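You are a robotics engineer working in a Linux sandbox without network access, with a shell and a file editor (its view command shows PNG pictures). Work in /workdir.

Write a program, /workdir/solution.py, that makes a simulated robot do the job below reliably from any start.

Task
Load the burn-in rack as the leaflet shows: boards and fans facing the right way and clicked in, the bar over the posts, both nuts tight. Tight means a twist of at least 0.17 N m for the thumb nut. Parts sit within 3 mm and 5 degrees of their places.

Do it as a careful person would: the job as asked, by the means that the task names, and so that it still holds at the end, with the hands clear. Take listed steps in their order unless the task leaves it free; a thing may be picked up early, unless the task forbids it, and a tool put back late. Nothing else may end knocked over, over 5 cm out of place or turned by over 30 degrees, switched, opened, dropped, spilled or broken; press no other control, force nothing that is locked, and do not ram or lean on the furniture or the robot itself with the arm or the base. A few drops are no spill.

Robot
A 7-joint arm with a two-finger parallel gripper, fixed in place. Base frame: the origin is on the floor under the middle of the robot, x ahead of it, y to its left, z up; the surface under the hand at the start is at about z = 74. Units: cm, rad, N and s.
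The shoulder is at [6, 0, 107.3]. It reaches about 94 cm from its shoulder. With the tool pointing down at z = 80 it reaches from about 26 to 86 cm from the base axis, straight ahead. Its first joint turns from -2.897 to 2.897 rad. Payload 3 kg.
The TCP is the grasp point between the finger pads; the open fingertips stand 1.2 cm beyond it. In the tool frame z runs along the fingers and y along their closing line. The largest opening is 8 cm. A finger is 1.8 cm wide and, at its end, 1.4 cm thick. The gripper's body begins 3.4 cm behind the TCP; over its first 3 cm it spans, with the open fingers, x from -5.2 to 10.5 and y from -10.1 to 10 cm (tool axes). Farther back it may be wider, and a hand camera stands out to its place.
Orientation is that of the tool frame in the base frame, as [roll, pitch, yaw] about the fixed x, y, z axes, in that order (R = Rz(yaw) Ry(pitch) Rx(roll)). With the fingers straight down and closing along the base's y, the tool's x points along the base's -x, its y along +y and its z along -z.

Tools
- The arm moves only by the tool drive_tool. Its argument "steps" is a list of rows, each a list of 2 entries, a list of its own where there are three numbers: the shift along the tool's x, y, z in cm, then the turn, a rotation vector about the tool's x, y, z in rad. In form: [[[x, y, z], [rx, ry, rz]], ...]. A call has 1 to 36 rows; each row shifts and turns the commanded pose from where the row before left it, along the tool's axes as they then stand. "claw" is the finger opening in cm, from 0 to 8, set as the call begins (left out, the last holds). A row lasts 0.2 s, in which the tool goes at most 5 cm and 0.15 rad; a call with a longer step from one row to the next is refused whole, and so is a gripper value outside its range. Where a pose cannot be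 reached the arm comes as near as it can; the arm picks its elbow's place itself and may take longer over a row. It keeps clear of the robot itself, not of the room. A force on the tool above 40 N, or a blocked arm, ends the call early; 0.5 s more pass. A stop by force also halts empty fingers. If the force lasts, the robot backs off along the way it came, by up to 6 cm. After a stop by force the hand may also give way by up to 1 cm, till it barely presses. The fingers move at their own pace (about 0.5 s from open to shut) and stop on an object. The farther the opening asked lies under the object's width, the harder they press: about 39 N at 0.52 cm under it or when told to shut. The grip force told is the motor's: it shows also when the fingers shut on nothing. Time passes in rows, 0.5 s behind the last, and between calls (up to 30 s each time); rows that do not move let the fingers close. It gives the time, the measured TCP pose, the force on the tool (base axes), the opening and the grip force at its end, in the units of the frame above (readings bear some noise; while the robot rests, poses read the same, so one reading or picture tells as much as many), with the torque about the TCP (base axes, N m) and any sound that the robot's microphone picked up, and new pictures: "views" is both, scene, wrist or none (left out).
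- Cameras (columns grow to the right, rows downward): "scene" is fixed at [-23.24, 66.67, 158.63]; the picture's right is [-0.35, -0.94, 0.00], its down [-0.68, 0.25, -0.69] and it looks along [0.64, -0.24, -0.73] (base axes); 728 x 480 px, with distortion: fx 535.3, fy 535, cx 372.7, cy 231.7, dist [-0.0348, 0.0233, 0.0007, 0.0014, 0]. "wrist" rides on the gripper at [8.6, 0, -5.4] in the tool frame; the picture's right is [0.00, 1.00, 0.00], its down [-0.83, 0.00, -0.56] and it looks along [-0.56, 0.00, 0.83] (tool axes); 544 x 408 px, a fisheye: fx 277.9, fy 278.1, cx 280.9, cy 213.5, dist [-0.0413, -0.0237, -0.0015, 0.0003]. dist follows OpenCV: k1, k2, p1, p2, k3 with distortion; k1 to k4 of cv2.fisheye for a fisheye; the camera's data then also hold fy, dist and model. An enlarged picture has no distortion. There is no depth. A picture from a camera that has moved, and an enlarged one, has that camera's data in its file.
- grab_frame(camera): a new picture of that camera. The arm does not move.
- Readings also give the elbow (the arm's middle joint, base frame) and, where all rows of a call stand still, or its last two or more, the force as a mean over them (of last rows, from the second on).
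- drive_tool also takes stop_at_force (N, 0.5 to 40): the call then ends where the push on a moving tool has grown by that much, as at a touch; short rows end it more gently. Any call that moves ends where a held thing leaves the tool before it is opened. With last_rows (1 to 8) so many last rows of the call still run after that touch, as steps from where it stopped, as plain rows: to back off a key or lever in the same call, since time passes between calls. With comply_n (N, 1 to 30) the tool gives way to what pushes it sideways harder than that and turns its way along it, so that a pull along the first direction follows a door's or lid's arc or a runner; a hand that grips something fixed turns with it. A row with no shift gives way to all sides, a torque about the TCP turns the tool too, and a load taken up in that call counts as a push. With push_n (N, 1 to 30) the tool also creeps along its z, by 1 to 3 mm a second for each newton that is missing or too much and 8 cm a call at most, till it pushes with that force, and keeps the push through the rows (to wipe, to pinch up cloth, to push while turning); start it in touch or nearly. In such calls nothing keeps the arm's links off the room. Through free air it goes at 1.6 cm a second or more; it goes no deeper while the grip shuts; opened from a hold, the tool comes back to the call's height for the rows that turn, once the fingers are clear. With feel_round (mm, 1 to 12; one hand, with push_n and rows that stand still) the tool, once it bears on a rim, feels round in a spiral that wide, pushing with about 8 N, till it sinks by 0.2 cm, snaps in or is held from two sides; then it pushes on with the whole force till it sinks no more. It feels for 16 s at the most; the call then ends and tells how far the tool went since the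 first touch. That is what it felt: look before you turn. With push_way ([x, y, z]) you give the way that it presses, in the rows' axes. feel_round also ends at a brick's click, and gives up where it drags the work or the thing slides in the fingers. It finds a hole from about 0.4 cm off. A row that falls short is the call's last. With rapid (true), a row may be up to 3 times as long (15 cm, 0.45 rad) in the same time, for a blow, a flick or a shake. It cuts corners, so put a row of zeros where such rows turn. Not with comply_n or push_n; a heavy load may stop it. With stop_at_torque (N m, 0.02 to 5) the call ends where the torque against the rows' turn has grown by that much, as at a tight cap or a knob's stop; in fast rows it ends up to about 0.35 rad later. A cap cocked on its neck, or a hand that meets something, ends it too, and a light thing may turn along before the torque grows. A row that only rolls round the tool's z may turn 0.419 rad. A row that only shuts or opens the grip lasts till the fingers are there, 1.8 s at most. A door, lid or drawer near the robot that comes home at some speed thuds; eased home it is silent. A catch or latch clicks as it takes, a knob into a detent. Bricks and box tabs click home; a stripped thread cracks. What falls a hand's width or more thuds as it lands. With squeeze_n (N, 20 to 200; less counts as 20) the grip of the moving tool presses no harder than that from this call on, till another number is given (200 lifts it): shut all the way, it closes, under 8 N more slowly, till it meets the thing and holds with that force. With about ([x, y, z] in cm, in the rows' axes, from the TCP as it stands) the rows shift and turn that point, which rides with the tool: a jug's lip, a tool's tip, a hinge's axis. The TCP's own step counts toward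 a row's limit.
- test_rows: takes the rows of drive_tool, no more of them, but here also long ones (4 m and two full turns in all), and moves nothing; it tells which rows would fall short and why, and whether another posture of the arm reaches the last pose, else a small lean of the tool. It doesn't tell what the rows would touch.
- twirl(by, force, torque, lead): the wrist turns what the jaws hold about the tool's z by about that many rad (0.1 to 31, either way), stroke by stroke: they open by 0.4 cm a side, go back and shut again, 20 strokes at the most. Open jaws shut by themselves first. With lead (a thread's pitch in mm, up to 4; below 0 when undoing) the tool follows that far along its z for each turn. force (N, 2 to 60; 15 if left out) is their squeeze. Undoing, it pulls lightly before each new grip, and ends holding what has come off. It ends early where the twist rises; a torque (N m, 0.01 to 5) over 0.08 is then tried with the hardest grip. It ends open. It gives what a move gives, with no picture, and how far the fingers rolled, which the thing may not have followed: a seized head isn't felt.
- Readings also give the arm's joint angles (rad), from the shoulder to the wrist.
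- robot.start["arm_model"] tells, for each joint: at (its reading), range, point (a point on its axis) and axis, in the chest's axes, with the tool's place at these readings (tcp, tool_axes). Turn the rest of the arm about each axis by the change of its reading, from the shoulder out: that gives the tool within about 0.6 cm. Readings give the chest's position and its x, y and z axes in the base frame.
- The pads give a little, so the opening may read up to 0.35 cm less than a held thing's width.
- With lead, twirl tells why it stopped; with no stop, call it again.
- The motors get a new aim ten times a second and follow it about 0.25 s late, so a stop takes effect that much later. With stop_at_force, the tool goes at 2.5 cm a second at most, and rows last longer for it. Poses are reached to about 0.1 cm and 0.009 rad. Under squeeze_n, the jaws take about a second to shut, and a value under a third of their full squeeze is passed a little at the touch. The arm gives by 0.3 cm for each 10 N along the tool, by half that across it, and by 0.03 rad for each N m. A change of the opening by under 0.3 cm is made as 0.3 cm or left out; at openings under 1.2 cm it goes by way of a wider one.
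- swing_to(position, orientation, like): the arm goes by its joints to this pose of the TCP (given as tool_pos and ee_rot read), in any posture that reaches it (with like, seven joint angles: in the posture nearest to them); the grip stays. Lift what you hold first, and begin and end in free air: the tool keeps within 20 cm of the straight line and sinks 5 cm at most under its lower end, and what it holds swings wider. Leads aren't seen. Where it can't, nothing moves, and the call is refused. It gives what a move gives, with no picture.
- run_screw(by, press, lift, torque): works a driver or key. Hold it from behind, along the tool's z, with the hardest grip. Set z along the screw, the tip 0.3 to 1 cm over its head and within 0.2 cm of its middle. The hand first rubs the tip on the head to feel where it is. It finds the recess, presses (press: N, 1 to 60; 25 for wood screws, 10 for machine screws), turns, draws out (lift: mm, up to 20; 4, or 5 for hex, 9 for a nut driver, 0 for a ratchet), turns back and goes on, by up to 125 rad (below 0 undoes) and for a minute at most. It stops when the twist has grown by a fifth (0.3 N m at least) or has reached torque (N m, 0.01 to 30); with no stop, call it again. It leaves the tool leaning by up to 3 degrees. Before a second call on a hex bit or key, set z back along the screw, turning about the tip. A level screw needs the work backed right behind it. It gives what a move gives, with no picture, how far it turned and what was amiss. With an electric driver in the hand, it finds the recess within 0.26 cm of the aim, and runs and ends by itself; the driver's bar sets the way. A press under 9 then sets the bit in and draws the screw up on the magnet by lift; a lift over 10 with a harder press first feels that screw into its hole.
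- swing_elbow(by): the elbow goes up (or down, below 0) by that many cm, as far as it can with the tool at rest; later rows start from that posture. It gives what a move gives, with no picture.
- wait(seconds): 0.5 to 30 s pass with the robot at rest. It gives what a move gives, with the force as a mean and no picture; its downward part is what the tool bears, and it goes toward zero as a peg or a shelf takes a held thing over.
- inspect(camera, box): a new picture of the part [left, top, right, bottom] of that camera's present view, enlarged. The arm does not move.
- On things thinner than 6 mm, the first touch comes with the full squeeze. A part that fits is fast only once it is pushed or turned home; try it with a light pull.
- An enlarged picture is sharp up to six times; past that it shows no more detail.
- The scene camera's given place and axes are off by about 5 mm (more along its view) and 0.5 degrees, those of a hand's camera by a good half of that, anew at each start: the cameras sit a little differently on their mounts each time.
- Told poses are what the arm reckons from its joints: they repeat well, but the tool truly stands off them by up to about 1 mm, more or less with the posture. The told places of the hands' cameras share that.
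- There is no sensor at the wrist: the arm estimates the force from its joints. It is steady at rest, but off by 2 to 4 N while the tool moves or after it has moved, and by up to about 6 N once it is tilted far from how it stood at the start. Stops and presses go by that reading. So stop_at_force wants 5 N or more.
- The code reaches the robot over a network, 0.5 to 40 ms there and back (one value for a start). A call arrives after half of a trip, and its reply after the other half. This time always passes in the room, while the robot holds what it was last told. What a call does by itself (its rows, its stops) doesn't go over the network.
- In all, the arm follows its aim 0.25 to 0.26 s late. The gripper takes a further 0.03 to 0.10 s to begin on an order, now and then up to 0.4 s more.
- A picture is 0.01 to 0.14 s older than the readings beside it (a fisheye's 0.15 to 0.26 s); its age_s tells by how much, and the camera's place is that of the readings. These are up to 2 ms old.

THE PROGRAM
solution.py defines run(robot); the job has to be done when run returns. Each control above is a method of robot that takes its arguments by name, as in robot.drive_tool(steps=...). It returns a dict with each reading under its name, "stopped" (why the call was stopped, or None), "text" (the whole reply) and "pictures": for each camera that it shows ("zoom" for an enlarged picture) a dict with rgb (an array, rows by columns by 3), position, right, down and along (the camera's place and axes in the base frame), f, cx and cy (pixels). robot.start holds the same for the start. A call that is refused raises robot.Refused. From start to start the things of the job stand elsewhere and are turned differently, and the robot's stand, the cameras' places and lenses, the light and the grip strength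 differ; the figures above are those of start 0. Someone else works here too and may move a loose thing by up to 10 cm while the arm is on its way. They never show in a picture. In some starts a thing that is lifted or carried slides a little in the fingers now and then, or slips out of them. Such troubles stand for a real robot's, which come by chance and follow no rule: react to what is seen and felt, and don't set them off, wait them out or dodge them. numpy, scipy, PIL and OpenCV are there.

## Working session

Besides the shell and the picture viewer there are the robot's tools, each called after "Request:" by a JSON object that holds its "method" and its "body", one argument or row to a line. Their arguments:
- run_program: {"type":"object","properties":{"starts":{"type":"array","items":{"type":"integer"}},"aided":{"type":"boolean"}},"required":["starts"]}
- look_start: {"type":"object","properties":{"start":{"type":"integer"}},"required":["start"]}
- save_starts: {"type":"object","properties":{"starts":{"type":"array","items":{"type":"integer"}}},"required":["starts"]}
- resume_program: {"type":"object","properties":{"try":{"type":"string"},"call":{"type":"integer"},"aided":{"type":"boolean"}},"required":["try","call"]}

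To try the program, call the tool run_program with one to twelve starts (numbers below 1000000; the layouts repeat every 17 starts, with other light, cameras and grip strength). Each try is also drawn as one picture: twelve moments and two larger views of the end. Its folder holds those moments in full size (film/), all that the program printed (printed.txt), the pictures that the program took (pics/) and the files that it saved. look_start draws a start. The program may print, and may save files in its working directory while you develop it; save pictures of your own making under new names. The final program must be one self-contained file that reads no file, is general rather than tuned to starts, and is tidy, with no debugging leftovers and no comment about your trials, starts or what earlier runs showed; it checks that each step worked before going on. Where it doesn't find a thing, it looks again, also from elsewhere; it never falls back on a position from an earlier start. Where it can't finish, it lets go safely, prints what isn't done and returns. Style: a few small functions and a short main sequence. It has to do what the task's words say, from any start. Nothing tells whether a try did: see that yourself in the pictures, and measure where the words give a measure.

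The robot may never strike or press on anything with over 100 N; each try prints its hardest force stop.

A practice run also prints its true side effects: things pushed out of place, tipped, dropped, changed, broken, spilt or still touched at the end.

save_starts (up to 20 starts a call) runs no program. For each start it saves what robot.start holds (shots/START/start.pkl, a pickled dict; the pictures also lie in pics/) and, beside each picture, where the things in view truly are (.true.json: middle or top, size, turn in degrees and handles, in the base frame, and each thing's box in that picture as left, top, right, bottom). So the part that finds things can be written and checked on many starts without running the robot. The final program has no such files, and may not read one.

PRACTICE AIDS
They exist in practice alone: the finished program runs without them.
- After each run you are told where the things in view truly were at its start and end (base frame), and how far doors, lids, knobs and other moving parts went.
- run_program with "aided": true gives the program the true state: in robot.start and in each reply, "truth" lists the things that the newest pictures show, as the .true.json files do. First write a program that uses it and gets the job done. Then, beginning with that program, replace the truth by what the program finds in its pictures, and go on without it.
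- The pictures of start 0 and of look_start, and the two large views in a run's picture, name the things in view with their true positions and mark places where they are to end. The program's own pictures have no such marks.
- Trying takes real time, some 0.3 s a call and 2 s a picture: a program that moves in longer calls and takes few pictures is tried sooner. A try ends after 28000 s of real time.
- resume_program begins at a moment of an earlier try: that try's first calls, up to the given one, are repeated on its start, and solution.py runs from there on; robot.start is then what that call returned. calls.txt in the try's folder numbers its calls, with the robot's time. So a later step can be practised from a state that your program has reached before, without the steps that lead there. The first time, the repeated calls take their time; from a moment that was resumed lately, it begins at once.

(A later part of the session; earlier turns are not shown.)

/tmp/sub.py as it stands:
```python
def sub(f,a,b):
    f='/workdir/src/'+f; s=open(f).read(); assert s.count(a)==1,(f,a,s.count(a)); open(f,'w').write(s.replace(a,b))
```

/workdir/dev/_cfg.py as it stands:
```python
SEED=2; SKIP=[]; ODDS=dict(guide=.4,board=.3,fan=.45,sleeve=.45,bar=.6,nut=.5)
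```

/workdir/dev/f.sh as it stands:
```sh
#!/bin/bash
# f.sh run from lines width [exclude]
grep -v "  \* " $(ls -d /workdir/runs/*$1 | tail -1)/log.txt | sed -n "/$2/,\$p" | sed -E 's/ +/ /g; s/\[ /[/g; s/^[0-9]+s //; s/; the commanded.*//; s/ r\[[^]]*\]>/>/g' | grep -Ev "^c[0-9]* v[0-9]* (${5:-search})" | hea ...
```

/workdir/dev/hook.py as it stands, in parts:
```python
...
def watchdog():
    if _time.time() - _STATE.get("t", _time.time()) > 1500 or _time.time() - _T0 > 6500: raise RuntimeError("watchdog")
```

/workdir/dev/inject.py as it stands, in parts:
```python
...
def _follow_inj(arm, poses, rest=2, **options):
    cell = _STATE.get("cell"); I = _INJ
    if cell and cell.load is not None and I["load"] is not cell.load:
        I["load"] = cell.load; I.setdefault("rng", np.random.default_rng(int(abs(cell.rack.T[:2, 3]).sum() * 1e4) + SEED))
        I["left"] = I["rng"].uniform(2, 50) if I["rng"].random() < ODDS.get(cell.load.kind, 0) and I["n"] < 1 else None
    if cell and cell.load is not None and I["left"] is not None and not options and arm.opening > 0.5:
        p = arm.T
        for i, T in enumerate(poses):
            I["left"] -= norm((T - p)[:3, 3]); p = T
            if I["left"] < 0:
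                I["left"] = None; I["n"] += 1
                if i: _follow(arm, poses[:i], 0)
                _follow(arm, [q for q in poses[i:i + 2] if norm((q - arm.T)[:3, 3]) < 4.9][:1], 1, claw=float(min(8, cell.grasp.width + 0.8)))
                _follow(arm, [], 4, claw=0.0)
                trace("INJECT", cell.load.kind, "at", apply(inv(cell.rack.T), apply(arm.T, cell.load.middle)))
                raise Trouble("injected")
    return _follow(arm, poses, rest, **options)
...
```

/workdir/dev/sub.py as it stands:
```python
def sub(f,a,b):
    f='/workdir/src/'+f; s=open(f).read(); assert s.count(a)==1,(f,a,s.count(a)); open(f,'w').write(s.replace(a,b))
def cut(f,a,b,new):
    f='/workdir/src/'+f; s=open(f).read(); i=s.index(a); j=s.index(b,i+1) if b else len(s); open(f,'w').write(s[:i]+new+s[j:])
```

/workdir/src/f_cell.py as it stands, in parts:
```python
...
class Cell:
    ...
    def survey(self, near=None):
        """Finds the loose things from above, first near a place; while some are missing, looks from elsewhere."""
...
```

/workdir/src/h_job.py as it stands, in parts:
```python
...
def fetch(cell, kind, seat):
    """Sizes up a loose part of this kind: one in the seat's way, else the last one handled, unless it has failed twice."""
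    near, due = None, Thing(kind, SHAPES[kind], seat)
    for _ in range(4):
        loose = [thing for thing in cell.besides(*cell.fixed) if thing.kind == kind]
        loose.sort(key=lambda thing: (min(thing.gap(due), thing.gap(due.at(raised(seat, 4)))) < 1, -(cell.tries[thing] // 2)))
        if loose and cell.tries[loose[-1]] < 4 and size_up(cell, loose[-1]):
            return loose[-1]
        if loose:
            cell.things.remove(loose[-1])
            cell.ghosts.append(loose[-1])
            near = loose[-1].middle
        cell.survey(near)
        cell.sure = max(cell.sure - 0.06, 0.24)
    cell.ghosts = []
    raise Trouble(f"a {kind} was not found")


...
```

```bash
cd /workdir; cat > /tmp/e.py <<'E'
exec(open('/workdir/dev/sub.py').read())
sub('h_job.py','''        cell.survey(near)
        cell.sure = max(cell.sure - 0.06, 0.24)
''','''        cell.sure = max(cell.sure - 0.06, 0.24)
        cell.survey(near)
''')
sub('h_job.py','''    """Sizes up a loose part of this kind: one in the seat's way, else the last one handled, unless it has failed twice."""
''','''    """Sizes up a loose part of this kind: one in the seat's way, else the last one handled, unless it has failed twice.

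    With each search that it takes, fainter signs of the part are followed up.
    """
''')
E
python3 /tmp/e.py; sed -i 's/if I\["rng"\].random() < ODDS.get(cell.load.kind, 0) and I\["n"\] < 1 else None/if I["rng"].random() < ODDS.get(cell.load.kind, 0) and I["n"] < 1 and (cell.load.kind != "bar" or cell.grasp.name[0] == 0) else None/' dev/inject.py; echo 'SEED=3; SKIP=[]; ODDS=dict(guide=.35,board=.15,fan=.45,sleeve=.5,bar=.5,nut=.5)' > dev/_cfg.py; sed -i 's/_T0 > 6500/_T0 > 7500/' dev/hook.py; ./build.sh dev/hook.py dev/_cfg.py dev/inject.py; rm -rf /tmp/src_bak5; cp -r src /tmp/src_bak5; df -h /workdir | tail -1
```

```text
1902 solution.py
/dev/vda        252G  9.4G   72G  12% /
```

Request:
{"method": "run_program", "body": {
  "starts": [68,70,71,73,74,76,77,78,80,81,83,84]
}}

```text
start 68: the program ran to its end; ended at 2928 s after 1297 calls; force stops 0; side effects: none; picture: runs/033_start68/film.png
truly, at the start (base frame, cm): card guide middle [58.5, 14.9, 76.1], turned -45.0 degrees; spacer sleeve middle [58.1, 37.1, 78.2], turned -45.0 degrees; card guide middle [59.9, 22.2, 76.1], turned 131.0 degrees; spacer sleeve middle [68.7, 26.5, 78.2], turned -45.0 degrees; hold-down bar middle [36.9, 44.2, 76.8], turned -49.0 degrees; burn-in board middle [18.5, 71.6, 79.4], turned -160.0 degrees; burn-in board middle [21.6, 72.8, 79.4], turned -160.0 degrees; burn-in board middle [24.7, 73.9, 79.4], turned -160.0 degrees; burn-in board middle [27.8, 75.0, 79.4], turned -160.0 degrees; burn-in board middle [30.9, 76.2, 79.4], turned -160.0 degrees; burn-in board middle [34.0, 77.3, 79.4], turned -160.0 degrees; cooling fan middle [65.1, 40.4, 78.2], turned -45.0 degrees; thumb nut middle [63.5, 34.4, 75.5], turned 62.0 degrees; cooling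 fan middle [72.0, 33.6, 78.2], turned -45.0 degrees; thumb nut middle [82.7, 28.8, 74.7], turned -121.0 degrees
truly, at the end (base frame, cm): card guide middle [46.4, 53.4, 77.5], turned -45.0 degrees; spacer sleeve middle [36.8, 61.5, 78.8], turned -69.0 degrees; card guide middle [41.7, 48.8, 77.5], turned 135.0 degrees; spacer sleeve middle [54.4, 43.8, 78.8], turned 36.0 degrees; hold-down bar middle [45.5, 52.7, 85.1], turned 135.0 degrees; burn-in board middle [39.2, 56.0, 80.8], turned -45.0 degrees; burn-in board middle [41.3, 53.9, 80.8], turned -45.0 degrees; burn-in board middle [43.4, 51.8, 80.8], turned -45.0 degrees; burn-in board middle [45.5, 49.6, 80.8], turned -45.0 degrees; burn-in board middle [47.7, 47.5, 80.8], turned -45.0 degrees; burn-in board middle [49.8, 45.4, 80.8], turned -45.0 degrees; cooling fan middle [51.8, 53.0, 78.8], turned -45.0 degrees; thumb nut middle [54.4, 43.8, 83.8], turned 93.0 degrees; cooling fan middle [45.9, 58.9, 78.8], turned -45.0 degrees; thumb nut middle [36.7, 61.4, 83.8], turned -112.0 degrees; board holder middle [26.7, 74.3, 74.7], turned -70.0 degrees
The rack is loaded.

start 70: the program ran to its end; ended at 4475 s after 1885 calls; force stops 0; side effects: none; picture: runs/033_start70/film.png
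truly, at the start (base frame, cm): card guide middle [73.4, 28.2, 76.1], turned 116.0 degrees; spacer sleeve middle [54.7, 20.3, 78.2], turned -49.0 degrees; card guide middle [51.2, 10.3, 76.1], turned 150.0 degrees; spacer sleeve middle [64.5, 8.9, 78.2], turned -49.0 degrees; hold-down bar middle [36.1, 31.7, 76.8], turned -53.0 degrees; burn-in board middle [15.7, 51.3, 79.4], turned -123.0 degrees; burn-in board middle [17.6, 54.0, 79.4], turned -123.0 degrees; burn-in board middle [19.4, 56.8, 79.4], turned -123.0 degrees; burn-in board middle [21.2, 59.5, 79.4], turned -123.0 degrees; burn-in board middle [23.0, 62.3, 79.4], turned -123.0 degrees; burn-in board middle [24.8, 65.1, 79.4], turned -123.0 degrees; cooling fan middle [62.0, 23.0, 78.2], turned -49.0 degrees; thumb nut middle [58.7, 18.4, 75.5], turned 150.0 degrees; cooling fan middle [68.3, 15.8, 78.2], turned -49.0 degrees; thumb nut middle [60.4, 13.3, 75.5], turned 7.0 degrees; board holder middle [20.6, 58.6, 74.7], turned -33.0 degrees
truly, at the end (base frame, cm): card guide middle [38.2, 38.2, 77.5], turned 135.0 degrees; spacer sleeve middle [33.2, 50.8, 78.8], turned -58.0 degrees; card guide middle [42.8, 42.8, 77.5], turned -45.0 degrees; spacer sleeve middle [50.9, 33.2, 78.8], turned 110.0 degrees; hold-down bar middle [42.1, 42.0, 85.1], turned 135.0 degrees; burn-in board middle [35.6, 45.4, 80.8], turned -45.0 degrees; burn-in board middle [37.8, 43.3, 80.8], turned -45.0 degrees; burn-in board middle [39.9, 41.1, 80.8], turned -45.0 degrees; burn-in board middle [42.0, 39.0, 80.8], turned -45.0 degrees; burn-in board middle [44.1, 36.9, 80.8], turned -45.0 degrees; burn-in board middle [46.3, 34.8, 80.8], turned -45.0 degrees; cooling fan middle [48.3, 42.3, 78.8], turned -45.0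 degrees; thumb nut middle [50.8, 33.2, 83.8], turned 155.0 degrees; cooling fan middle [42.4, 48.3, 78.8], turned -45.0 degrees; thumb nut middle [33.2, 50.8, 83.8], turned 39.0 degrees; leaflet middle [54.8, 66.0, 87.3], turned -64.0 degrees
The rack is loaded.

start 71: the program ran to its end; ended at 1446 s after 571 calls; force stops 1, the hardest at 40 N; side effects: none; picture: runs/033_start71/film.png
truly, at the start (base frame, cm): card guide middle [54.1, 4.6, 76.1], turned 126.0 degrees; spacer sleeve middle [50.1, 23.0, 78.2], turned -50.0 degrees; card guide middle [69.7, 35.4, 76.1], turned -67.0 degrees; spacer sleeve middle [59.8, 11.5, 78.2], turned -50.0 degrees; hold-down bar middle [29.4, 30.1, 76.8], turned -54.0 degrees; burn-in board middle [10.6, 47.5, 79.4], turned -102.0 degrees; burn-in board middle [11.2, 50.7, 79.4], turned -102.0 degrees; burn-in board middle [11.9, 54.0, 79.4], turned -102.0 degrees; burn-in board middle [12.6, 57.2, 79.4], turned -102.0 degrees; burn-in board middle [13.3, 60.4, 79.4], turned -102.0 degrees; burn-in board middle [14.0, 63.6, 79.4], turned -102.0 degrees; cooling fan middle [57.5, 25.6, 78.2], turned -50.0 degrees; thumb nut middle [54.5, 21.4, 75.5], turned 4.0 degrees; cooling fan middle [63.6, 18.2, 78.2], turned -50.0 degrees; thumb nut middle [77.1, 16.5, 74.7], turned 48.0 degrees; fittings holder middle [57.6, 19.5, 75.1], turned -50.0 degrees
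truly, at the end (base frame, cm): card guide middle [39.3, 39.3, 77.5], turned -45.0 degrees; spacer sleeve middle [50.1, 23.0, 78.2], turned -50.0 degrees; card guide middle [24.1, 55.9, 76.1], turned 79.0 degrees; spacer sleeve middle [59.8, 11.5, 78.2], turned -50.0 degrees; hold-down bar middle [29.4, 30.1, 76.8], turned -54.0 degrees; burn-in board middle [10.6, 47.5, 79.4], turned -102.0 degrees; burn-in board middle [11.2, 50.7, 79.4], turned -102.0 degrees; burn-in board middle [11.9, 54.0, 79.4], turned -102.0 degrees; burn-in board middle [12.6, 57.2, 79.4], turned -102.0 degrees; burn-in board middle [13.3, 60.4, 79.4], turned -102.0 degrees; burn-in board middle [14.0, 63.6, 79.4], turned -102.0 degrees; thumb nut middle [54.5, 21.4, 75.5], turned 4.0 degrees; board holder middle [12.4, 56.0, 74.7], turned -12.0 degrees; leaflet middle [47.3, 64.8, 87.3], turned -29.0 degrees
failed 1 guide
Not done: guide, board, board, board, board, board, board, fan, fan, sleeve, sleeve, bar, nut, nut (injected).

start 73: the program ran to its end; ended at 4193 s after 1669 calls; force stops 0; side effects: none; picture: runs/033_start73/film.png
truly, at the start (base frame, cm): card guide middle [58.1, 18.5, 76.1], turned -35.0 degrees; spacer sleeve middle [66.4, 28.4, 78.2], turned -24.0 degrees; card guide middle [59.8, 36.4, 76.1], turned -135.0 degrees; spacer sleeve middle [80.1, 22.2, 78.2], turned -24.0 degrees; hold-down bar middle [41.1, 41.7, 76.8], turned -40.0 degrees; burn-in board middle [25.3, 55.2, 79.4], turned -110.0 degrees; burn-in board middle [26.5, 58.3, 79.4], turned -110.0 degrees; burn-in board middle [27.6, 61.4, 79.4], turned -110.0 degrees; burn-in board middle [28.7, 64.5, 79.4], turned -110.0 degrees; burn-in board middle [29.9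, 67.6, 79.4], turned -110.0 degrees; burn-in board middle [31.0, 70.7, 79.4], turned -110.0 degrees; cooling fan middle [71.9, 33.9, 78.2], turned -24.0 degrees; thumb nut middle [70.9, 26.3, 75.5], turned -24.0 degrees; cooling fan middle [80.6, 29.9, 78.2], turned -24.0 degrees; thumb nut middle [76.2, 26.2, 75.5], turned 77.0 degrees; fittings holder middle [74.7, 28.5, 75.1], turned -24.0 degrees
truly, at the end (base frame, cm): card guide middle [49.9, 49.9, 77.5], turned -45.0 degrees; spacer sleeve middle [58.0, 40.2, 78.8], turned 23.0 degrees; card guide middle [45.3, 45.3, 77.5], turned 135.0 degrees; spacer sleeve middle [40.3, 57.9, 78.8], turned 154.0 degrees; hold-down bar middle [49.0, 49.1, 85.1], turned 135.0 degrees; burn-in board middle [42.7, 52.5, 80.8], turned -45.0 degrees; burn-in board middle [44.8, 50.4, 80.8], turned -45.0 degrees; burn-in board middle [46.9, 48.2, 80.8], turned -45.0 degrees; burn-in board middle [49.1, 46.1, 80.8], turned -45.0 degrees; burn-in board middle [51.2, 44.0, 80.8], turned -45.0 degrees; burn-in board middle [82.1, 47.4, 76.8], turned -131.0 degrees; cooling fan middle [49.4, 55.4, 78.8], turned -45.0 degrees; thumb nut middle [40.2, 57.9, 83.8], turned 12.0 degrees; cooling fan middle [55.4, 49.4, 78.8], turned -45.0 degrees; thumb nut middle [57.9, 40.2, 83.8], turned 65.0 degrees; board holder middle [28.5, 63.3, 74.7], turned -20.0 degrees
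failed 7 board
The rack is loaded.

start 74: the program ran to its end; ended at 3102 s after 1345 calls; force stops 0; side effects: none; picture: runs/033_start74/film.png
truly, at the start (base frame, cm): card guide middle [45.1, 3.4, 76.1], turned -37.0 degrees; spacer sleeve middle [56.8, 24.0, 78.2], turned -49.0 degrees; card guide middle [61.1, 2.6, 76.1], turned 101.0 degrees; spacer sleeve middle [66.6, 12.6, 78.2], turned -49.0 degrees; hold-down bar middle [36.4, 22.5, 76.8], turned -35.0 degrees; burn-in board middle [14.9, 50.8, 79.4], turned -126.0 degrees; burn-in board middle [16.8, 53.5, 79.4], turned -126.0 degrees; burn-in board middle [18.7, 56.2, 79.4], turned -126.0 degrees; burn-in board middle [20.7, 58.9, 79.4], turned -126.0 degrees; burn-in board middle [22.6, 61.5, 79.4], turned -126.0 degrees; burn-in board middle [24.5, 64.2, 79.4], turned -126.0 degrees; cooling fan middle [64.1, 26.7, 78.2], turned -49.0 degrees; thumb nut middle [60.0, 20.3, 75.5], turned -49.0 degrees; cooling fan middle [70.4, 19.4, 78.2], turned -49.0 degrees; thumb nut middle [63.4, 16.3, 75.5], turned -49.0 degrees; board holder middle [20.0, 57.9, 74.7], turned -36.0 degrees
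truly, at the end (base frame, cm): card guide middle [34.7, 34.7, 77.5], turned 135.0 degrees; spacer sleeve middle [47.4, 29.6, 78.8], turned 25.0 degrees; card guide middle [39.3, 39.3, 77.5], turned -45.0 degrees; spacer sleeve middle [29.7, 47.3, 78.8], turned -4.0 degrees; hold-down bar middle [38.4, 38.5, 85.1], turned 135.0 degrees; burn-in board middle [32.1, 41.9, 80.8], turned -45.0 degrees; burn-in board middle [34.2, 39.7, 80.8], turned -45.0 degrees; burn-in board middle [36.4, 37.6, 80.8], turned -45.0 degrees; burn-in board middle [38.5, 35.5, 80.8], turned -45.0 degrees; burn-in board middle [40.6, 33.4, 80.8], turned -45.0 degrees; burn-in board middle [42.7, 31.3, 80.8], turned -45.0 degrees; cooling fan middle [44.8, 38.8, 78.8], turned -45.0 degrees; thumb nut middle [47.3, 29.6, 83.8], turned -45.0 degrees; cooling fan middle [38.8, 44.8, 78.8], turned -45.0 degrees; thumb nut middle [29.6, 47.3, 83.8], turned 42.0 degrees; leaflet middle [63.5, 52.4, 87.3], turned -47.0 degrees
The rack is loaded.

start 76: the program ran to its end; ended at 4390 s after 1854 calls; force stops 1, the hardest at 40 N; side effects: none; picture: runs/033_start76/film.png
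truly, at the start (base frame, cm): card guide middle [73.5, -54.0, 76.1], turned -169.0 degrees; spacer sleeve middle [63.3, -32.5, 78.2], turned -90.0 degrees; card guide middle [74.2, -10.4, 76.1], turned -104.0 degrees; spacer sleeve middle [63.3, -47.5, 78.2], turned -90.0 degrees; hold-down bar middle [43.1, -10.5, 76.8], turned -90.0 degrees; burn-in board middle [56.6, 19.3, 79.4], turned -173.0 degrees; burn-in board middle [59.9, 19.7, 79.4], turned -173.0 degrees; burn-in board middle [63.1, 20.1, 79.4], turned -173.0 degrees; burn-in board middle [66.4, 20.5, 79.4], turned -173.0 degrees; burn-in board middle [69.7, 20.8, 79.4], turned -173.0 degrees; burn-in board middle [73.0, 21.2, 79.4], turned -173.0 degrees; cooling fan middle [70.6, -35.2, 78.2], turned -90.0 degrees; thumb nut middle [64.0, -26.9, 74.7], turned -60.0 degrees; cooling fan middle [70.6, -44.8, 78.2], turned -90.0 degrees; thumb nut middle [64.5, -41.5, 75.5], turned -90.0 degrees
truly, at the end (base frame, cm): card guide middle [65.6, -10.0, 77.5], turned -90.0 degrees; spacer sleeve middle [64.3, 2.5, 78.8], turned 157.0 degrees; card guide middle [59.0, -10.0, 77.5], turned 90.0 degrees; spacer sleeve middle [64.4, -22.5, 78.8], turned -121.0 degrees; hold-down bar middle [64.4, -10.0, 85.1], turned 90.0 degrees; burn-in board middle [62.3, -3.1, 80.8], turned -90.0 degrees; burn-in board middle [62.3, -6.1, 80.8], turned -90.0 degrees; burn-in board middle [62.3, -9.1, 80.8], turned -90.0 degrees; burn-in board middle [62.3, -12.1, 80.8], turned -90.0 degrees; burn-in board middle [62.3, -15.1, 80.8], turned -90.0 degrees; burn-in board middle [62.3, -18.1, 80.8], turned -90.0 degrees; cooling fan middle [69.1, -14.2, 78.8], turned -90.0 degrees; thumb nut middle [64.4, -22.5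, 83.8], turned -135.0 degrees; cooling fan middle [69.1, -5.8, 78.8], turned -90.0 degrees; thumb nut middle [64.4, 2.5, 83.8], turned 22.0 degrees; leaflet middle [92.6, -15.1, 87.3], turned -86.0 degrees
The rack is loaded.

start 77: the program ran to its end; ended at 3319 s after 1401 calls; force stops 0; side effects: none; picture: runs/033_start77/film.png
truly, at the start (base frame, cm): card guide middle [49.7, 14.6, 76.1], turned 112.0 degrees; spacer sleeve middle [56.8, 29.0, 78.2], turned -52.0 degrees; card guide middle [33.0, 34.1, 76.1], turned -50.0 degrees; spacer sleeve middle [66.0, 17.1, 78.2], turned -52.0 degrees; hold-down bar middle [30.6, 30.6, 76.8], turned -45.0 degrees; burn-in board middle [14.9, 45.5, 79.4], turned -140.0 degrees; burn-in board middle [17.4, 47.6, 79.4], turned -140.0 degrees; burn-in board middle [20.0, 49.7, 79.4], turned -140.0 degrees; burn-in board middle [22.5, 51.8, 79.4], turned -140.0 degrees; burn-in board middle [25.1, 53.9, 79.4], turned -140.0 degrees; burn-in board middle [27.6, 56.0, 79.4], turned -140.0 degrees; cooling fan middle [64.2, 31.3, 78.2], turned -52.0 degrees; thumb nut middle [59.8, 25.1, 75.5], turned -52.0 degrees; cooling fan middle [72.9, 30.1, 75.2], turned 127.0 degrees; thumb nut middle [82.0, 17.5, 74.7], turned 1.0 degrees; board holder middle [21.6, 51.0, 74.7], turned -50.0 degrees
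truly, at the end (base frame, cm): card guide middle [42.8, 42.8, 77.5], turned -45.0 degrees; spacer sleeve middle [33.2, 50.9, 78.8], turned 29.0 degrees; card guide middle [38.2, 38.2, 77.5], turned 135.0 degrees; spacer sleeve middle [50.9, 33.1, 78.8], turned 54.0 degrees; hold-down bar middle [42.0, 42.0, 85.1], turned -45.0 degrees; burn-in board middle [35.6, 45.4, 80.8], turned -45.0 degrees; burn-in board middle [37.8, 43.3, 80.8], turned -45.0 degrees; burn-in board middle [39.9, 41.1, 80.8], turned -45.0 degrees; burn-in board middle [42.0, 39.0, 80.8], turned -45.0 degrees; burn-in board middle [44.1, 36.9, 80.8], turned -45.0 degrees; burn-in board middle [46.2, 34.8, 80.8], turned -45.0 degrees; cooling fan middle [48.3, 42.3, 78.8], turned -45.0 degrees; thumb nut middle [33.2, 50.8, 83.8], turned -44.0 degrees; cooling fan middle [42.4, 48.3, 78.8], turned -45.0 degrees; thumb nut middle [50.8, 33.2, 83.8], turned 48.0 degrees; leaflet middle [47.4, 64.8, 87.3], turned -44.0 degrees
The rack is loaded.

start 78: the program ran to its end; ended at 4577 s after 1800 calls; force stops 0; side effects: none; picture: runs/033_start78/film.png
truly, at the start (base frame, cm): card guide middle [44.6, 6.4, 76.1], turned 128.0 degrees; spacer sleeve middle [62.9, 12.6, 78.2], turned -47.0 degrees; card guide middle [63.2, 0.5, 76.1], turned 150.0 degrees; spacer sleeve middle [73.1, 1.7, 78.2], turned -47.0 degrees; hold-down bar middle [38.6, 21.8, 76.8], turned 133.0 degrees; burn-in board middle [15.9, 44.2, 79.4], turned -169.0 degrees; burn-in board middle [19.2, 44.8, 79.4], turned -169.0 degrees; burn-in board middle [22.4, 45.5, 79.4], turned -169.0 degrees; burn-in board middle [25.6, 46.1, 79.4], turned -169.0 degrees; burn-in board middle [28.9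, 46.8, 79.4], turned -169.0 degrees; burn-in board middle [32.1, 47.4, 79.4], turned -169.0 degrees; cooling fan middle [70.0, 15.6, 78.2], turned -47.0 degrees; thumb nut middle [66.2, 9.0, 75.5], turned -47.0 degrees; cooling fan middle [76.6, 8.6, 78.2], turned -47.0 degrees; thumb nut middle [69.8, 5.3, 75.5], turned -47.0 degrees; board holder middle [24.5, 45.9, 74.7], turned -79.0 degrees
truly, at the end (base frame, cm): card guide middle [41.8, 27.6, 77.5], turned 135.0 degrees; spacer sleeve middle [36.7, 40.2, 78.8], turned -7.0 degrees; card guide middle [46.4, 32.2, 77.5], turned -45.0 degrees; hold-down bar middle [45.6, 31.4, 85.1], turned -45.0 degrees; burn-in board middle [39.2, 34.8, 80.8], turned -45.0 degrees; burn-in board middle [41.3, 32.7, 80.8], turned -45.0 degrees; burn-in board middle [43.4, 30.5, 80.8], turned -45.0 degrees; burn-in board middle [45.5, 28.4, 80.8], turned -45.0 degrees; burn-in board middle [47.7, 26.3, 80.8], turned -45.0 degrees; burn-in board middle [49.8, 24.2, 80.8], turned -45.0 degrees; cooling fan middle [51.8, 31.7, 78.8], turned -45.0 degrees; thumb nut middle [54.4, 22.5, 83.8], turned -1.0 degrees; cooling fan middle [45.9, 37.7, 78.8], turned -45.0 degrees; thumb nut middle [36.7, 40.2, 83.8], turned -24.0 degrees; board holder middle [24.4, 45.9, 74.7], turned -78.0 degrees; leaflet middle [62.2, 46.1, 87.3], turned -40.0 degrees
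The rack is loaded.

start 80: the program ran to its end; ended at 3156 s after 1359 calls; force stops 0; side effects: none; picture: runs/033_start80/film.png
truly, at the start (base frame, cm): card guide middle [53.9, -28.9, 76.1], turned -33.0 degrees; spacer sleeve middle [68.4, -16.5, 78.2], turned -74.0 degrees; card guide middle [58.6, -7.4, 76.1], turned -77.0 degrees; spacer sleeve middle [72.6, -31.0, 78.2], turned -74.0 degrees; hold-down bar middle [52.2, -5.5, 76.8], turned -93.0 degrees; burn-in board middle [63.2, 26.6, 79.4], turned 172.0 degrees; burn-in board middle [66.5, 26.1, 79.4], turned 172.0 degrees; burn-in board middle [69.7, 25.7, 79.4], turned 172.0 degrees; burn-in board middle [73.0, 25.2, 79.4], turned 172.0 degrees; burn-in board middle [76.3, 24.7, 79.4], turned 172.0 degrees; burn-in board middle [79.5, 24.2, 79.4], turned 172.0 degrees; cooling fan middle [76.2, -17.1, 78.2], turned -74.0 degrees; thumb nut middle [71.3, -22.1, 75.5], turned -112.0 degrees; cooling fan middle [78.8, -26.3, 78.2], turned -74.0 degrees; thumb nut middle [68.3, -36.3, 74.7], turned -37.0 degrees
truly, at the end (base frame, cm): card guide middle [64.0, 5.0, 77.5], turned 90.0 degrees; spacer sleeve middle [69.4, 17.5, 78.8], turned -50.0 degrees; card guide middle [70.6, 5.0, 77.5], turned -90.0 degrees; spacer sleeve middle [69.4, -7.5, 78.8], turned 43.0 degrees; hold-down bar middle [69.4, 5.0, 85.1], turned -90.0 degrees; burn-in board middle [67.3, 8.9, 80.8], turned -90.0 degrees; burn-in board middle [67.3, 5.9, 80.8], turned -90.0 degrees; burn-in board middle [67.3, 2.9, 80.8], turned -90.0 degrees; burn-in board middle [67.3, -0.1, 80.8], turned -90.0 degrees; burn-in board middle [67.3, -3.1, 80.8], turned -90.0 degrees; burn-in board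 middle [67.3, 11.9, 80.8], turned -90.0 degrees; cooling fan middle [74.1, 9.2, 78.8], turned -90.0 degrees; thumb nut middle [69.4, -7.5, 83.8], turned 11.0 degrees; cooling fan middle [74.1, 0.8, 78.8], turned -90.0 degrees; thumb nut middle [69.4, 17.5, 83.8], turned -43.0 degrees; leaflet middle [97.3, 10.7, 87.3], turned -86.0 degrees
The rack is loaded.

start 81: the program ran to its end; ended at 5122 s after 1872 calls; force stops 0; side effects: none; picture: runs/033_start81/film.png
truly, at the start (base frame, cm): card guide middle [63.4, 4.8, 76.1], turned -45.0 degrees; spacer sleeve middle [75.5, 25.1, 78.2], turned -37.0 degrees; card guide middle [72.9, 14.9, 76.1], turned -38.0 degrees; spacer sleeve middle [87.5, 16.1, 78.2], turned -37.0 degrees; hold-down bar middle [48.7, 31.9, 76.8], turned -57.0 degrees; burn-in board middle [34.4, 56.5, 79.4], turned -109.0 degrees; burn-in board middle [35.5, 59.6, 79.4], turned -109.0 degrees; burn-in board middle [36.5, 62.8, 79.4], turned -109.0 degrees; burn-in board middle [37.6, 65.9, 79.4], turned -109.0 degrees; burn-in board middle [38.6, 69.0, 79.4], turned -109.0 degrees; burn-in board middle [39.7, 72.2, 79.4], turned -109.0 degrees; cooling fan middle [82.0, 29.3, 78.2], turned -37.0 degrees; thumb nut middle [68.8, 28.2, 74.7], turned 62.0 degrees; cooling fan middle [89.7, 23.6, 78.2], turned -37.0 degrees; thumb nut middle [83.6, 19.0, 75.5], turned -37.0 degrees
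truly, at the end (base frame, cm): card guide middle [57.0, 42.8, 77.5], turned -45.0 degrees; spacer sleeve middle [47.4, 50.8, 78.8], turned 19.0 degrees; card guide middle [52.4, 38.2, 77.5], turned 135.0 degrees; spacer sleeve middle [58.1, 7.9, 74.6], turned 53.0 degrees; hold-down bar middle [48.7, 31.9, 76.8], turned -57.0 degrees; burn-in board middle [49.8, 45.4, 80.8], turned -45.0 degrees; burn-in board middle [51.9, 43.3, 80.8], turned -45.0 degrees; burn-in board middle [54.0, 41.1, 80.8], turned -45.0 degrees; burn-in board middle [56.1, 39.0, 80.8], turned -45.0 degrees; burn-in board middle [58.3, 36.9, 80.8], turned -45.0 degrees; burn-in board middle [60.4, 34.8, 80.8], turned -45.0 degrees; cooling fan middle [62.4, 42.3, 78.8], turned -45.0 degrees; thumb nut middle [68.8, 28.2, 74.7], turned 62.0 degrees; cooling fan middle [56.5, 48.3, 78.8], turned -45.0 degrees; thumb nut middle [83.6, 19.0, 75.5], turned -37.0 degrees; leaflet middle [83.4, 54.5, 87.3], turned -49.0 degrees
failed 11 sleeve
The rack is loaded.

start 83: the program ran to its end; ended at 2952 s after 1268 calls; force stops 0; side effects: none; picture: runs/033_start83/film.png
truly, at the start (base frame, cm): card guide middle [52.3, 16.9, 76.1], turned 149.0 degrees; spacer sleeve middle [65.2, 33.5, 78.2], turned -55.0 degrees; card guide middle [55.1, 24.1, 76.1], turned -58.0 degrees; spacer sleeve middle [73.8, 21.2, 78.2], turned -55.0 degrees; hold-down bar middle [38.2, 42.1, 76.8], turned -38.0 degrees; burn-in board middle [20.4, 61.9, 79.4], turned -141.0 degrees; burn-in board middle [23.0, 64.0, 79.4], turned -141.0 degrees; burn-in board middle [25.6, 66.1, 79.4], turned -141.0 degrees; burn-in board middle [28.1, 68.1, 79.4], turned -141.0 degrees; burn-in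 board middle [30.7, 70.2, 79.4], turned -141.0 degrees; burn-in board middle [33.3, 72.3, 79.4], turned -141.0 degrees; cooling fan middle [70.5, 42.3, 75.8], turned -134.0 degrees; thumb nut middle [60.4, 37.3, 75.0], turned -111.0 degrees; cooling fan middle [78.2, 27.6, 78.2], turned -55.0 degrees; thumb nut middle [71.0, 25.2, 75.5], turned -55.0 degrees
truly, at the end (base frame, cm): card guide middle [49.9, 49.9, 77.5], turned -45.0 degrees; spacer sleeve middle [40.3, 57.9, 78.8], turned -8.0 degrees; card guide middle [45.3, 45.3, 77.5], turned 135.0 degrees; spacer sleeve middle [57.9, 40.2, 78.8], turned 55.0 degrees; hold-down bar middle [49.1, 49.1, 85.1], turned 135.0 degrees; burn-in board middle [42.7, 52.5, 80.8], turned -45.0 degrees; burn-in board middle [44.8, 50.4, 80.8], turned -45.0 degrees; burn-in board middle [46.9, 48.2, 80.8], turned -45.0 degrees; burn-in board middle [49.1, 46.1, 80.8], turned -45.0 degrees; burn-in board middle [51.2, 44.0, 80.8], turned -45.0 degrees; burn-in board middle [53.3, 41.9, 80.8], turned -45.0 degrees; cooling fan middle [49.4, 55.4, 78.8], turned -45.0 degrees; thumb nut middle [57.9, 40.2, 83.8], turned 1.0 degrees; cooling fan middle [55.4, 49.4, 78.8], turned -45.0 degrees; thumb nut middle [40.2, 57.9, 83.8], turned -45.0 degrees; leaflet middle [58.3, 76.5, 87.3], turned -58.0 degrees
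The rack is loaded.

start 84: the program ran to its end; ended at 3324 s after 1456 calls; force stops 1, the hardest at 40 N; side effects: none; picture: runs/033_start84/film.png
truly, at the start (base frame, cm): card guide middle [56.0, 16.8, 76.1], turned 138.0 degrees; spacer sleeve middle [59.3, 35.4, 78.2], turned -53.0 degrees; card guide middle [59.3, 20.9, 76.1], turned -41.0 degrees; spacer sleeve middle [68.4, 23.4, 78.2], turned -53.0 degrees; hold-down bar middle [33.3, 36.3, 76.8], turned -40.0 degrees; burn-in board middle [14.9, 71.7, 79.4], turned -166.0 degrees; burn-in board middle [18.1, 72.5, 79.4], turned -166.0 degrees; burn-in board middle [21.3, 73.3, 79.4], turned -166.0 degrees; burn-in board middle [24.5, 74.1, 79.4], turned -166.0 degrees; burn-in board middle [27.7, 74.9, 79.4], turned -166.0 degrees; burn-in board middle [30.9, 75.7, 79.4], turned -166.0 degrees; cooling fan middle [60.3, 55.3, 75.2], turned -116.0 degrees; thumb nut middle [62.6, 36.5, 75.5], turned -64.0 degrees; cooling fan middle [72.6, 30.0, 78.2], turned -53.0 degrees; thumb nut middle [65.4, 27.3, 75.5], turned -53.0 degrees
truly, at the end (base frame, cm): card guide middle [46.4, 53.5, 77.5], turned -45.0 degrees; spacer sleeve middle [36.7, 61.5, 78.8], turned 171.0 degrees; card guide middle [41.7, 48.8, 77.5], turned 135.0 degrees; hold-down bar middle [45.5, 52.6, 85.1], turned -45.0 degrees; burn-in board middle [39.2, 56.0, 80.8], turned -45.0 degrees; burn-in board middle [41.3, 53.9, 80.8], turned -45.0 degrees; burn-in board middle [43.4, 51.8, 80.8], turned -45.0 degrees; burn-in board middle [45.5, 49.6, 80.8], turned -45.0 degrees; burn-in board middle [47.7, 47.5, 80.8], turned -45.0 degrees; burn-in board middle [49.8, 45.4, 80.8], turned -45.0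 degrees; cooling fan middle [45.9, 58.9, 78.8], turned -45.0 degrees; thumb nut middle [36.7, 61.4, 83.8], turned 57.0 degrees; cooling fan middle [51.8, 53.0, 78.8], turned -45.0 degrees; thumb nut middle [54.4, 43.8, 83.8], turned -46.0 degrees; board holder middle [23.3, 73.8, 74.7], turned -76.0 degrees; fittings holder middle [66.6, 31.5, 75.1], turned -53.0 degrees
The rack is loaded.
```

```bash
cd /workdir; for r in runs/033_*; do echo -n "$r inj $(grep -c INJECT $r/log.txt) nat $(grep -c 'slipped out' $r/log.txt) trouble: "; grep TROUBLE $r/log.txt | grep -vE "injected|slipped" | sed 's/.*TROUBLE //' | sort | uniq -c | tr '\n' ';' | tr -s ' '; echo; done; dev/f.sh 033_start71 "===== guide 1" 50 200 "joints|swing_elbow|aim|hover|search"
```

```text
runs/033_start68 inj 5 nat 0 trouble: 
runs/033_start70 inj 4 nat 7 trouble: 
runs/033_start71 inj 1 nat 0 trouble: 
runs/033_start73 inj 5 nat 3 trouble:  15 the hand finds no way to take a board;
runs/033_start74 inj 5 nat 0 trouble:  1 the fan is no longer where it was; 1 there is no clear way for the hand;
runs/033_start76 inj 6 nat 4 trouble:  1 the fan has slid too far in the fingers; 1 the fingers did not get round the sleeve;
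runs/033_start77 inj 4 nat 3 trouble:  1 there is no clear way for the hand;
runs/033_start78 inj 7 nat 2 trouble:  1 a sleeve was not found; 10 the hand finds no way to take a sleeve;
runs/033_start80 inj 5 nat 1 trouble: 
runs/033_start81 inj 3 nat 3 trouble:  1 a sleeve was not found; 1 the fan does not lie in the fingers as it should; 17 the hand finds no way to take a sleeve;
runs/033_start83 inj 5 nat 0 trouble: 
runs/033_start84 inj 5 nat 0 trouble: 
c103 v25 ===== guide 1
c110 v27 size_up guide<[69.68 35.37 76.12] yaw 112.5 tilt 0.0> [0.92 0.74 0.85 0.74 0.96] [-0.15 -0.01 0.06]
c110 v27 plan guide (0, -1, 0) 0 True <[34.64 34.65 75.36]> lean 0.03 0.03
c130 v29 load [0.94] <[0.11 -0.1 -0.03]>
c134 v29 INJECT guide at [4.8 3.46 9.02]
c134 v29 TROUBLE injected
c154 v33 size_up guide<[24.01 56.12 76.09] yaw -101.7 tilt 0.0> [0.91 0.85 0.86 0.24 0.91 0.91 0.85 0.86 0.81 0.91 0.96] [0.01 0.13 -1.31]
c154 v33 drag <[24.08 56.35 79.89]> [-2.01 -4.12 -0. ]
c175 v36 surveyed [guide<[22.02 52.07 76.11] yaw -101.6 tilt 0.1>] missing []
c183 v38 size_up guide<[22.01 52.05 76.16] yaw -101.7 tilt 0.1> [0.92 0.83 0.85 0.78 0.97] [-0.01 -0.02 0.05]
c183 v38 drag <[22.08 52.28 79.96]> [1.99 3.95 -0. ]
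c203 v41 surveyed [guide<[22.27 52.62 76.08] yaw -101.8 tilt 0.1>] missing []
c210 v43 size_up guide<[22.28 52.63 76.16] yaw -101.8 tilt 0.1> [0.95 0.74 0.86 0.73 1.00] [0.01 0. 0.07]
c210 v43 drag <[22.35 52.86 79.96]> [1.72 3.37 -0. ]
c228 v46 surveyed [guide<[23.81 55.79 76.15] yaw -101.7 tilt 0.2>] missing []
c234 v48 size_up guide<[23.82 55.8 76.17] yaw -101.7 tilt 0.1> [0.96 0.79 0.90 0.76 1.01] [0.01 0. 0.03]
c234 v48 drag <[23.89 56.03 79.98]> [-1.82 -3.8 -0. ]
c254 v51 surveyed [guide<[22.09 52.09 76.12] yaw -101.6 tilt 0.1>] missing []
c261 v53 size_up guide<[22.07 52.08 76.11] yaw -101.7 tilt 0.0> [0.92 0.87 0.87 0.82 0.97] [-0.02 -0.02 -0.01]
c261 v53 drag <[22.14 52.31 79.91]> [1.93 3.92 -0. ]
c281 v56 surveyed [guide<[23.96 55.8 76.13] yaw -101.6 tilt 0.1>] missing []
c288 v58 size_up guide<[23.94 55.79 76.14] yaw -101.7 tilt 0.1> [0.95 0.78 0.89 0.76 1.00] [-0.02 -0.01 0.01]
c288 v58 drag <[24.01 56.02 79.94]> [-1.94 -3.79 -0. ]
c309 v61 surveyed [guide<[22.06 52.15 76.11] yaw -101.6 tilt 0.1>] missing []
c317 v63 size_up guide<[22.05 52.11 76.15] yaw -101.6 tilt 0.1> [0.92 0.84 0.88 0.79 0.96] [-0. -0.03 0.05]
c317 v63 drag <[22.13 52.34 79.95]> [1.95 3.89 -0. ]
c336 v66 surveyed [guide<[23.79 55.66 76.13] yaw -101.4 tilt 0.2>] missing []
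c343 v68 size_up guide<[23.78 55.67 76.15] yaw -101.5 tilt 0.1> [0.95 0.77 0.90 0.74 1.01] [-0.01 0.02 0.02]
c343 v68 drag <[23.85 55.9 79.95]> [-1.78 -3.67 -0. ]
c367 v71 surveyed [guide<[22. 52.01 76.1 ] yaw -101.4 tilt 0.1>] missing []
c374 v73 size_up guide<[21.96 52.01 76.09] yaw -101.4 tilt 0.0> [0.92 0.87 0.88 0.83 0.97] [-0.04 0. -0. ]
c374 v73 drag <[22.03 52.24 79.89]> [2.04 3.99 -0. ]
c393 v76 surveyed [guide<[23.81 55.85 76.12] yaw -101.4 tilt 0.1>] missing []
c400 v78 size_up guide<[23.81 55.85 76.14] yaw -101.5 tilt 0.1> [0.95 0.79 0.90 0.77 1.01] [0.01 -0. 0.02]
c400 v78 drag <[23.88 56.08 79.94]> [-1.81 -3.85 -0. ]
c421 v81 surveyed [guide<[22.05 51.99 76.1 ] yaw -101.3 tilt 0.0>] missing []
c429 v83 size_up guide<[22.04 51.98 76.14] yaw -101.4 tilt 0.1> [0.91 0.86 0.87 0.80 0.97] [-0.01 -0.01 0.04]
c429 v83 drag <[22.11 52.21 79.94]> [1.96 4.02 -0. ]
c449 v86 surveyed [guide<[23.67 55.56 76.1 ] yaw -101.4 tilt 0.1>] missing []
c456 v88 size_up guide<[23.67 55.56 76.15] yaw -101.4 tilt 0.1> [0.95 0.78 0.90 0.75 1.01] [-0. -0. 0.04]
c456 v88 drag <[23.74 55.79 79.95]> [-1.67 -3.56 -0. ]
c481 v91 surveyed [guide<[21.95 52.06 76.11] yaw -101.4 tilt 0.1>] missing []
c488 v93 size_up guide<[21.94 52.06 76.16] yaw -101.5 tilt 0.1> [0.95 0.72 0.88 0.71 1.00] [-0.01 0. 0.04]
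c488 v93 drag <[22.01 52.29 79.96]> [2.06 3.94 -0. ]
c509 v96 surveyed [guide<[23.99 55.81 76.14] yaw -101.4 tilt 0.1>] missing []
c516 v98 size_up guide<[24. 55.84 76.13] yaw -101.5 tilt 0.1> [0.96 0.78 0.90 0.75 1.01] [0. 0.02 -0.02]
c516 v98 drag <[24.06 56.06 79.93]> [-2. -3.84 -0. ]
c540 v101 surveyed [guide<[22.13 52.05 76.13] yaw -101.4 tilt 0.1>] missing []
c547 v103 size_up guide<[22.11 52.02 76.15] yaw -101.4 tilt 0.1> [0.90 0.86 0.86 0.82 0.95] [-0.02 -0.02 0.02]
c547 v103 drag <[22.18 52.25 79.95]> [1.89 3.98 -0. ]
```

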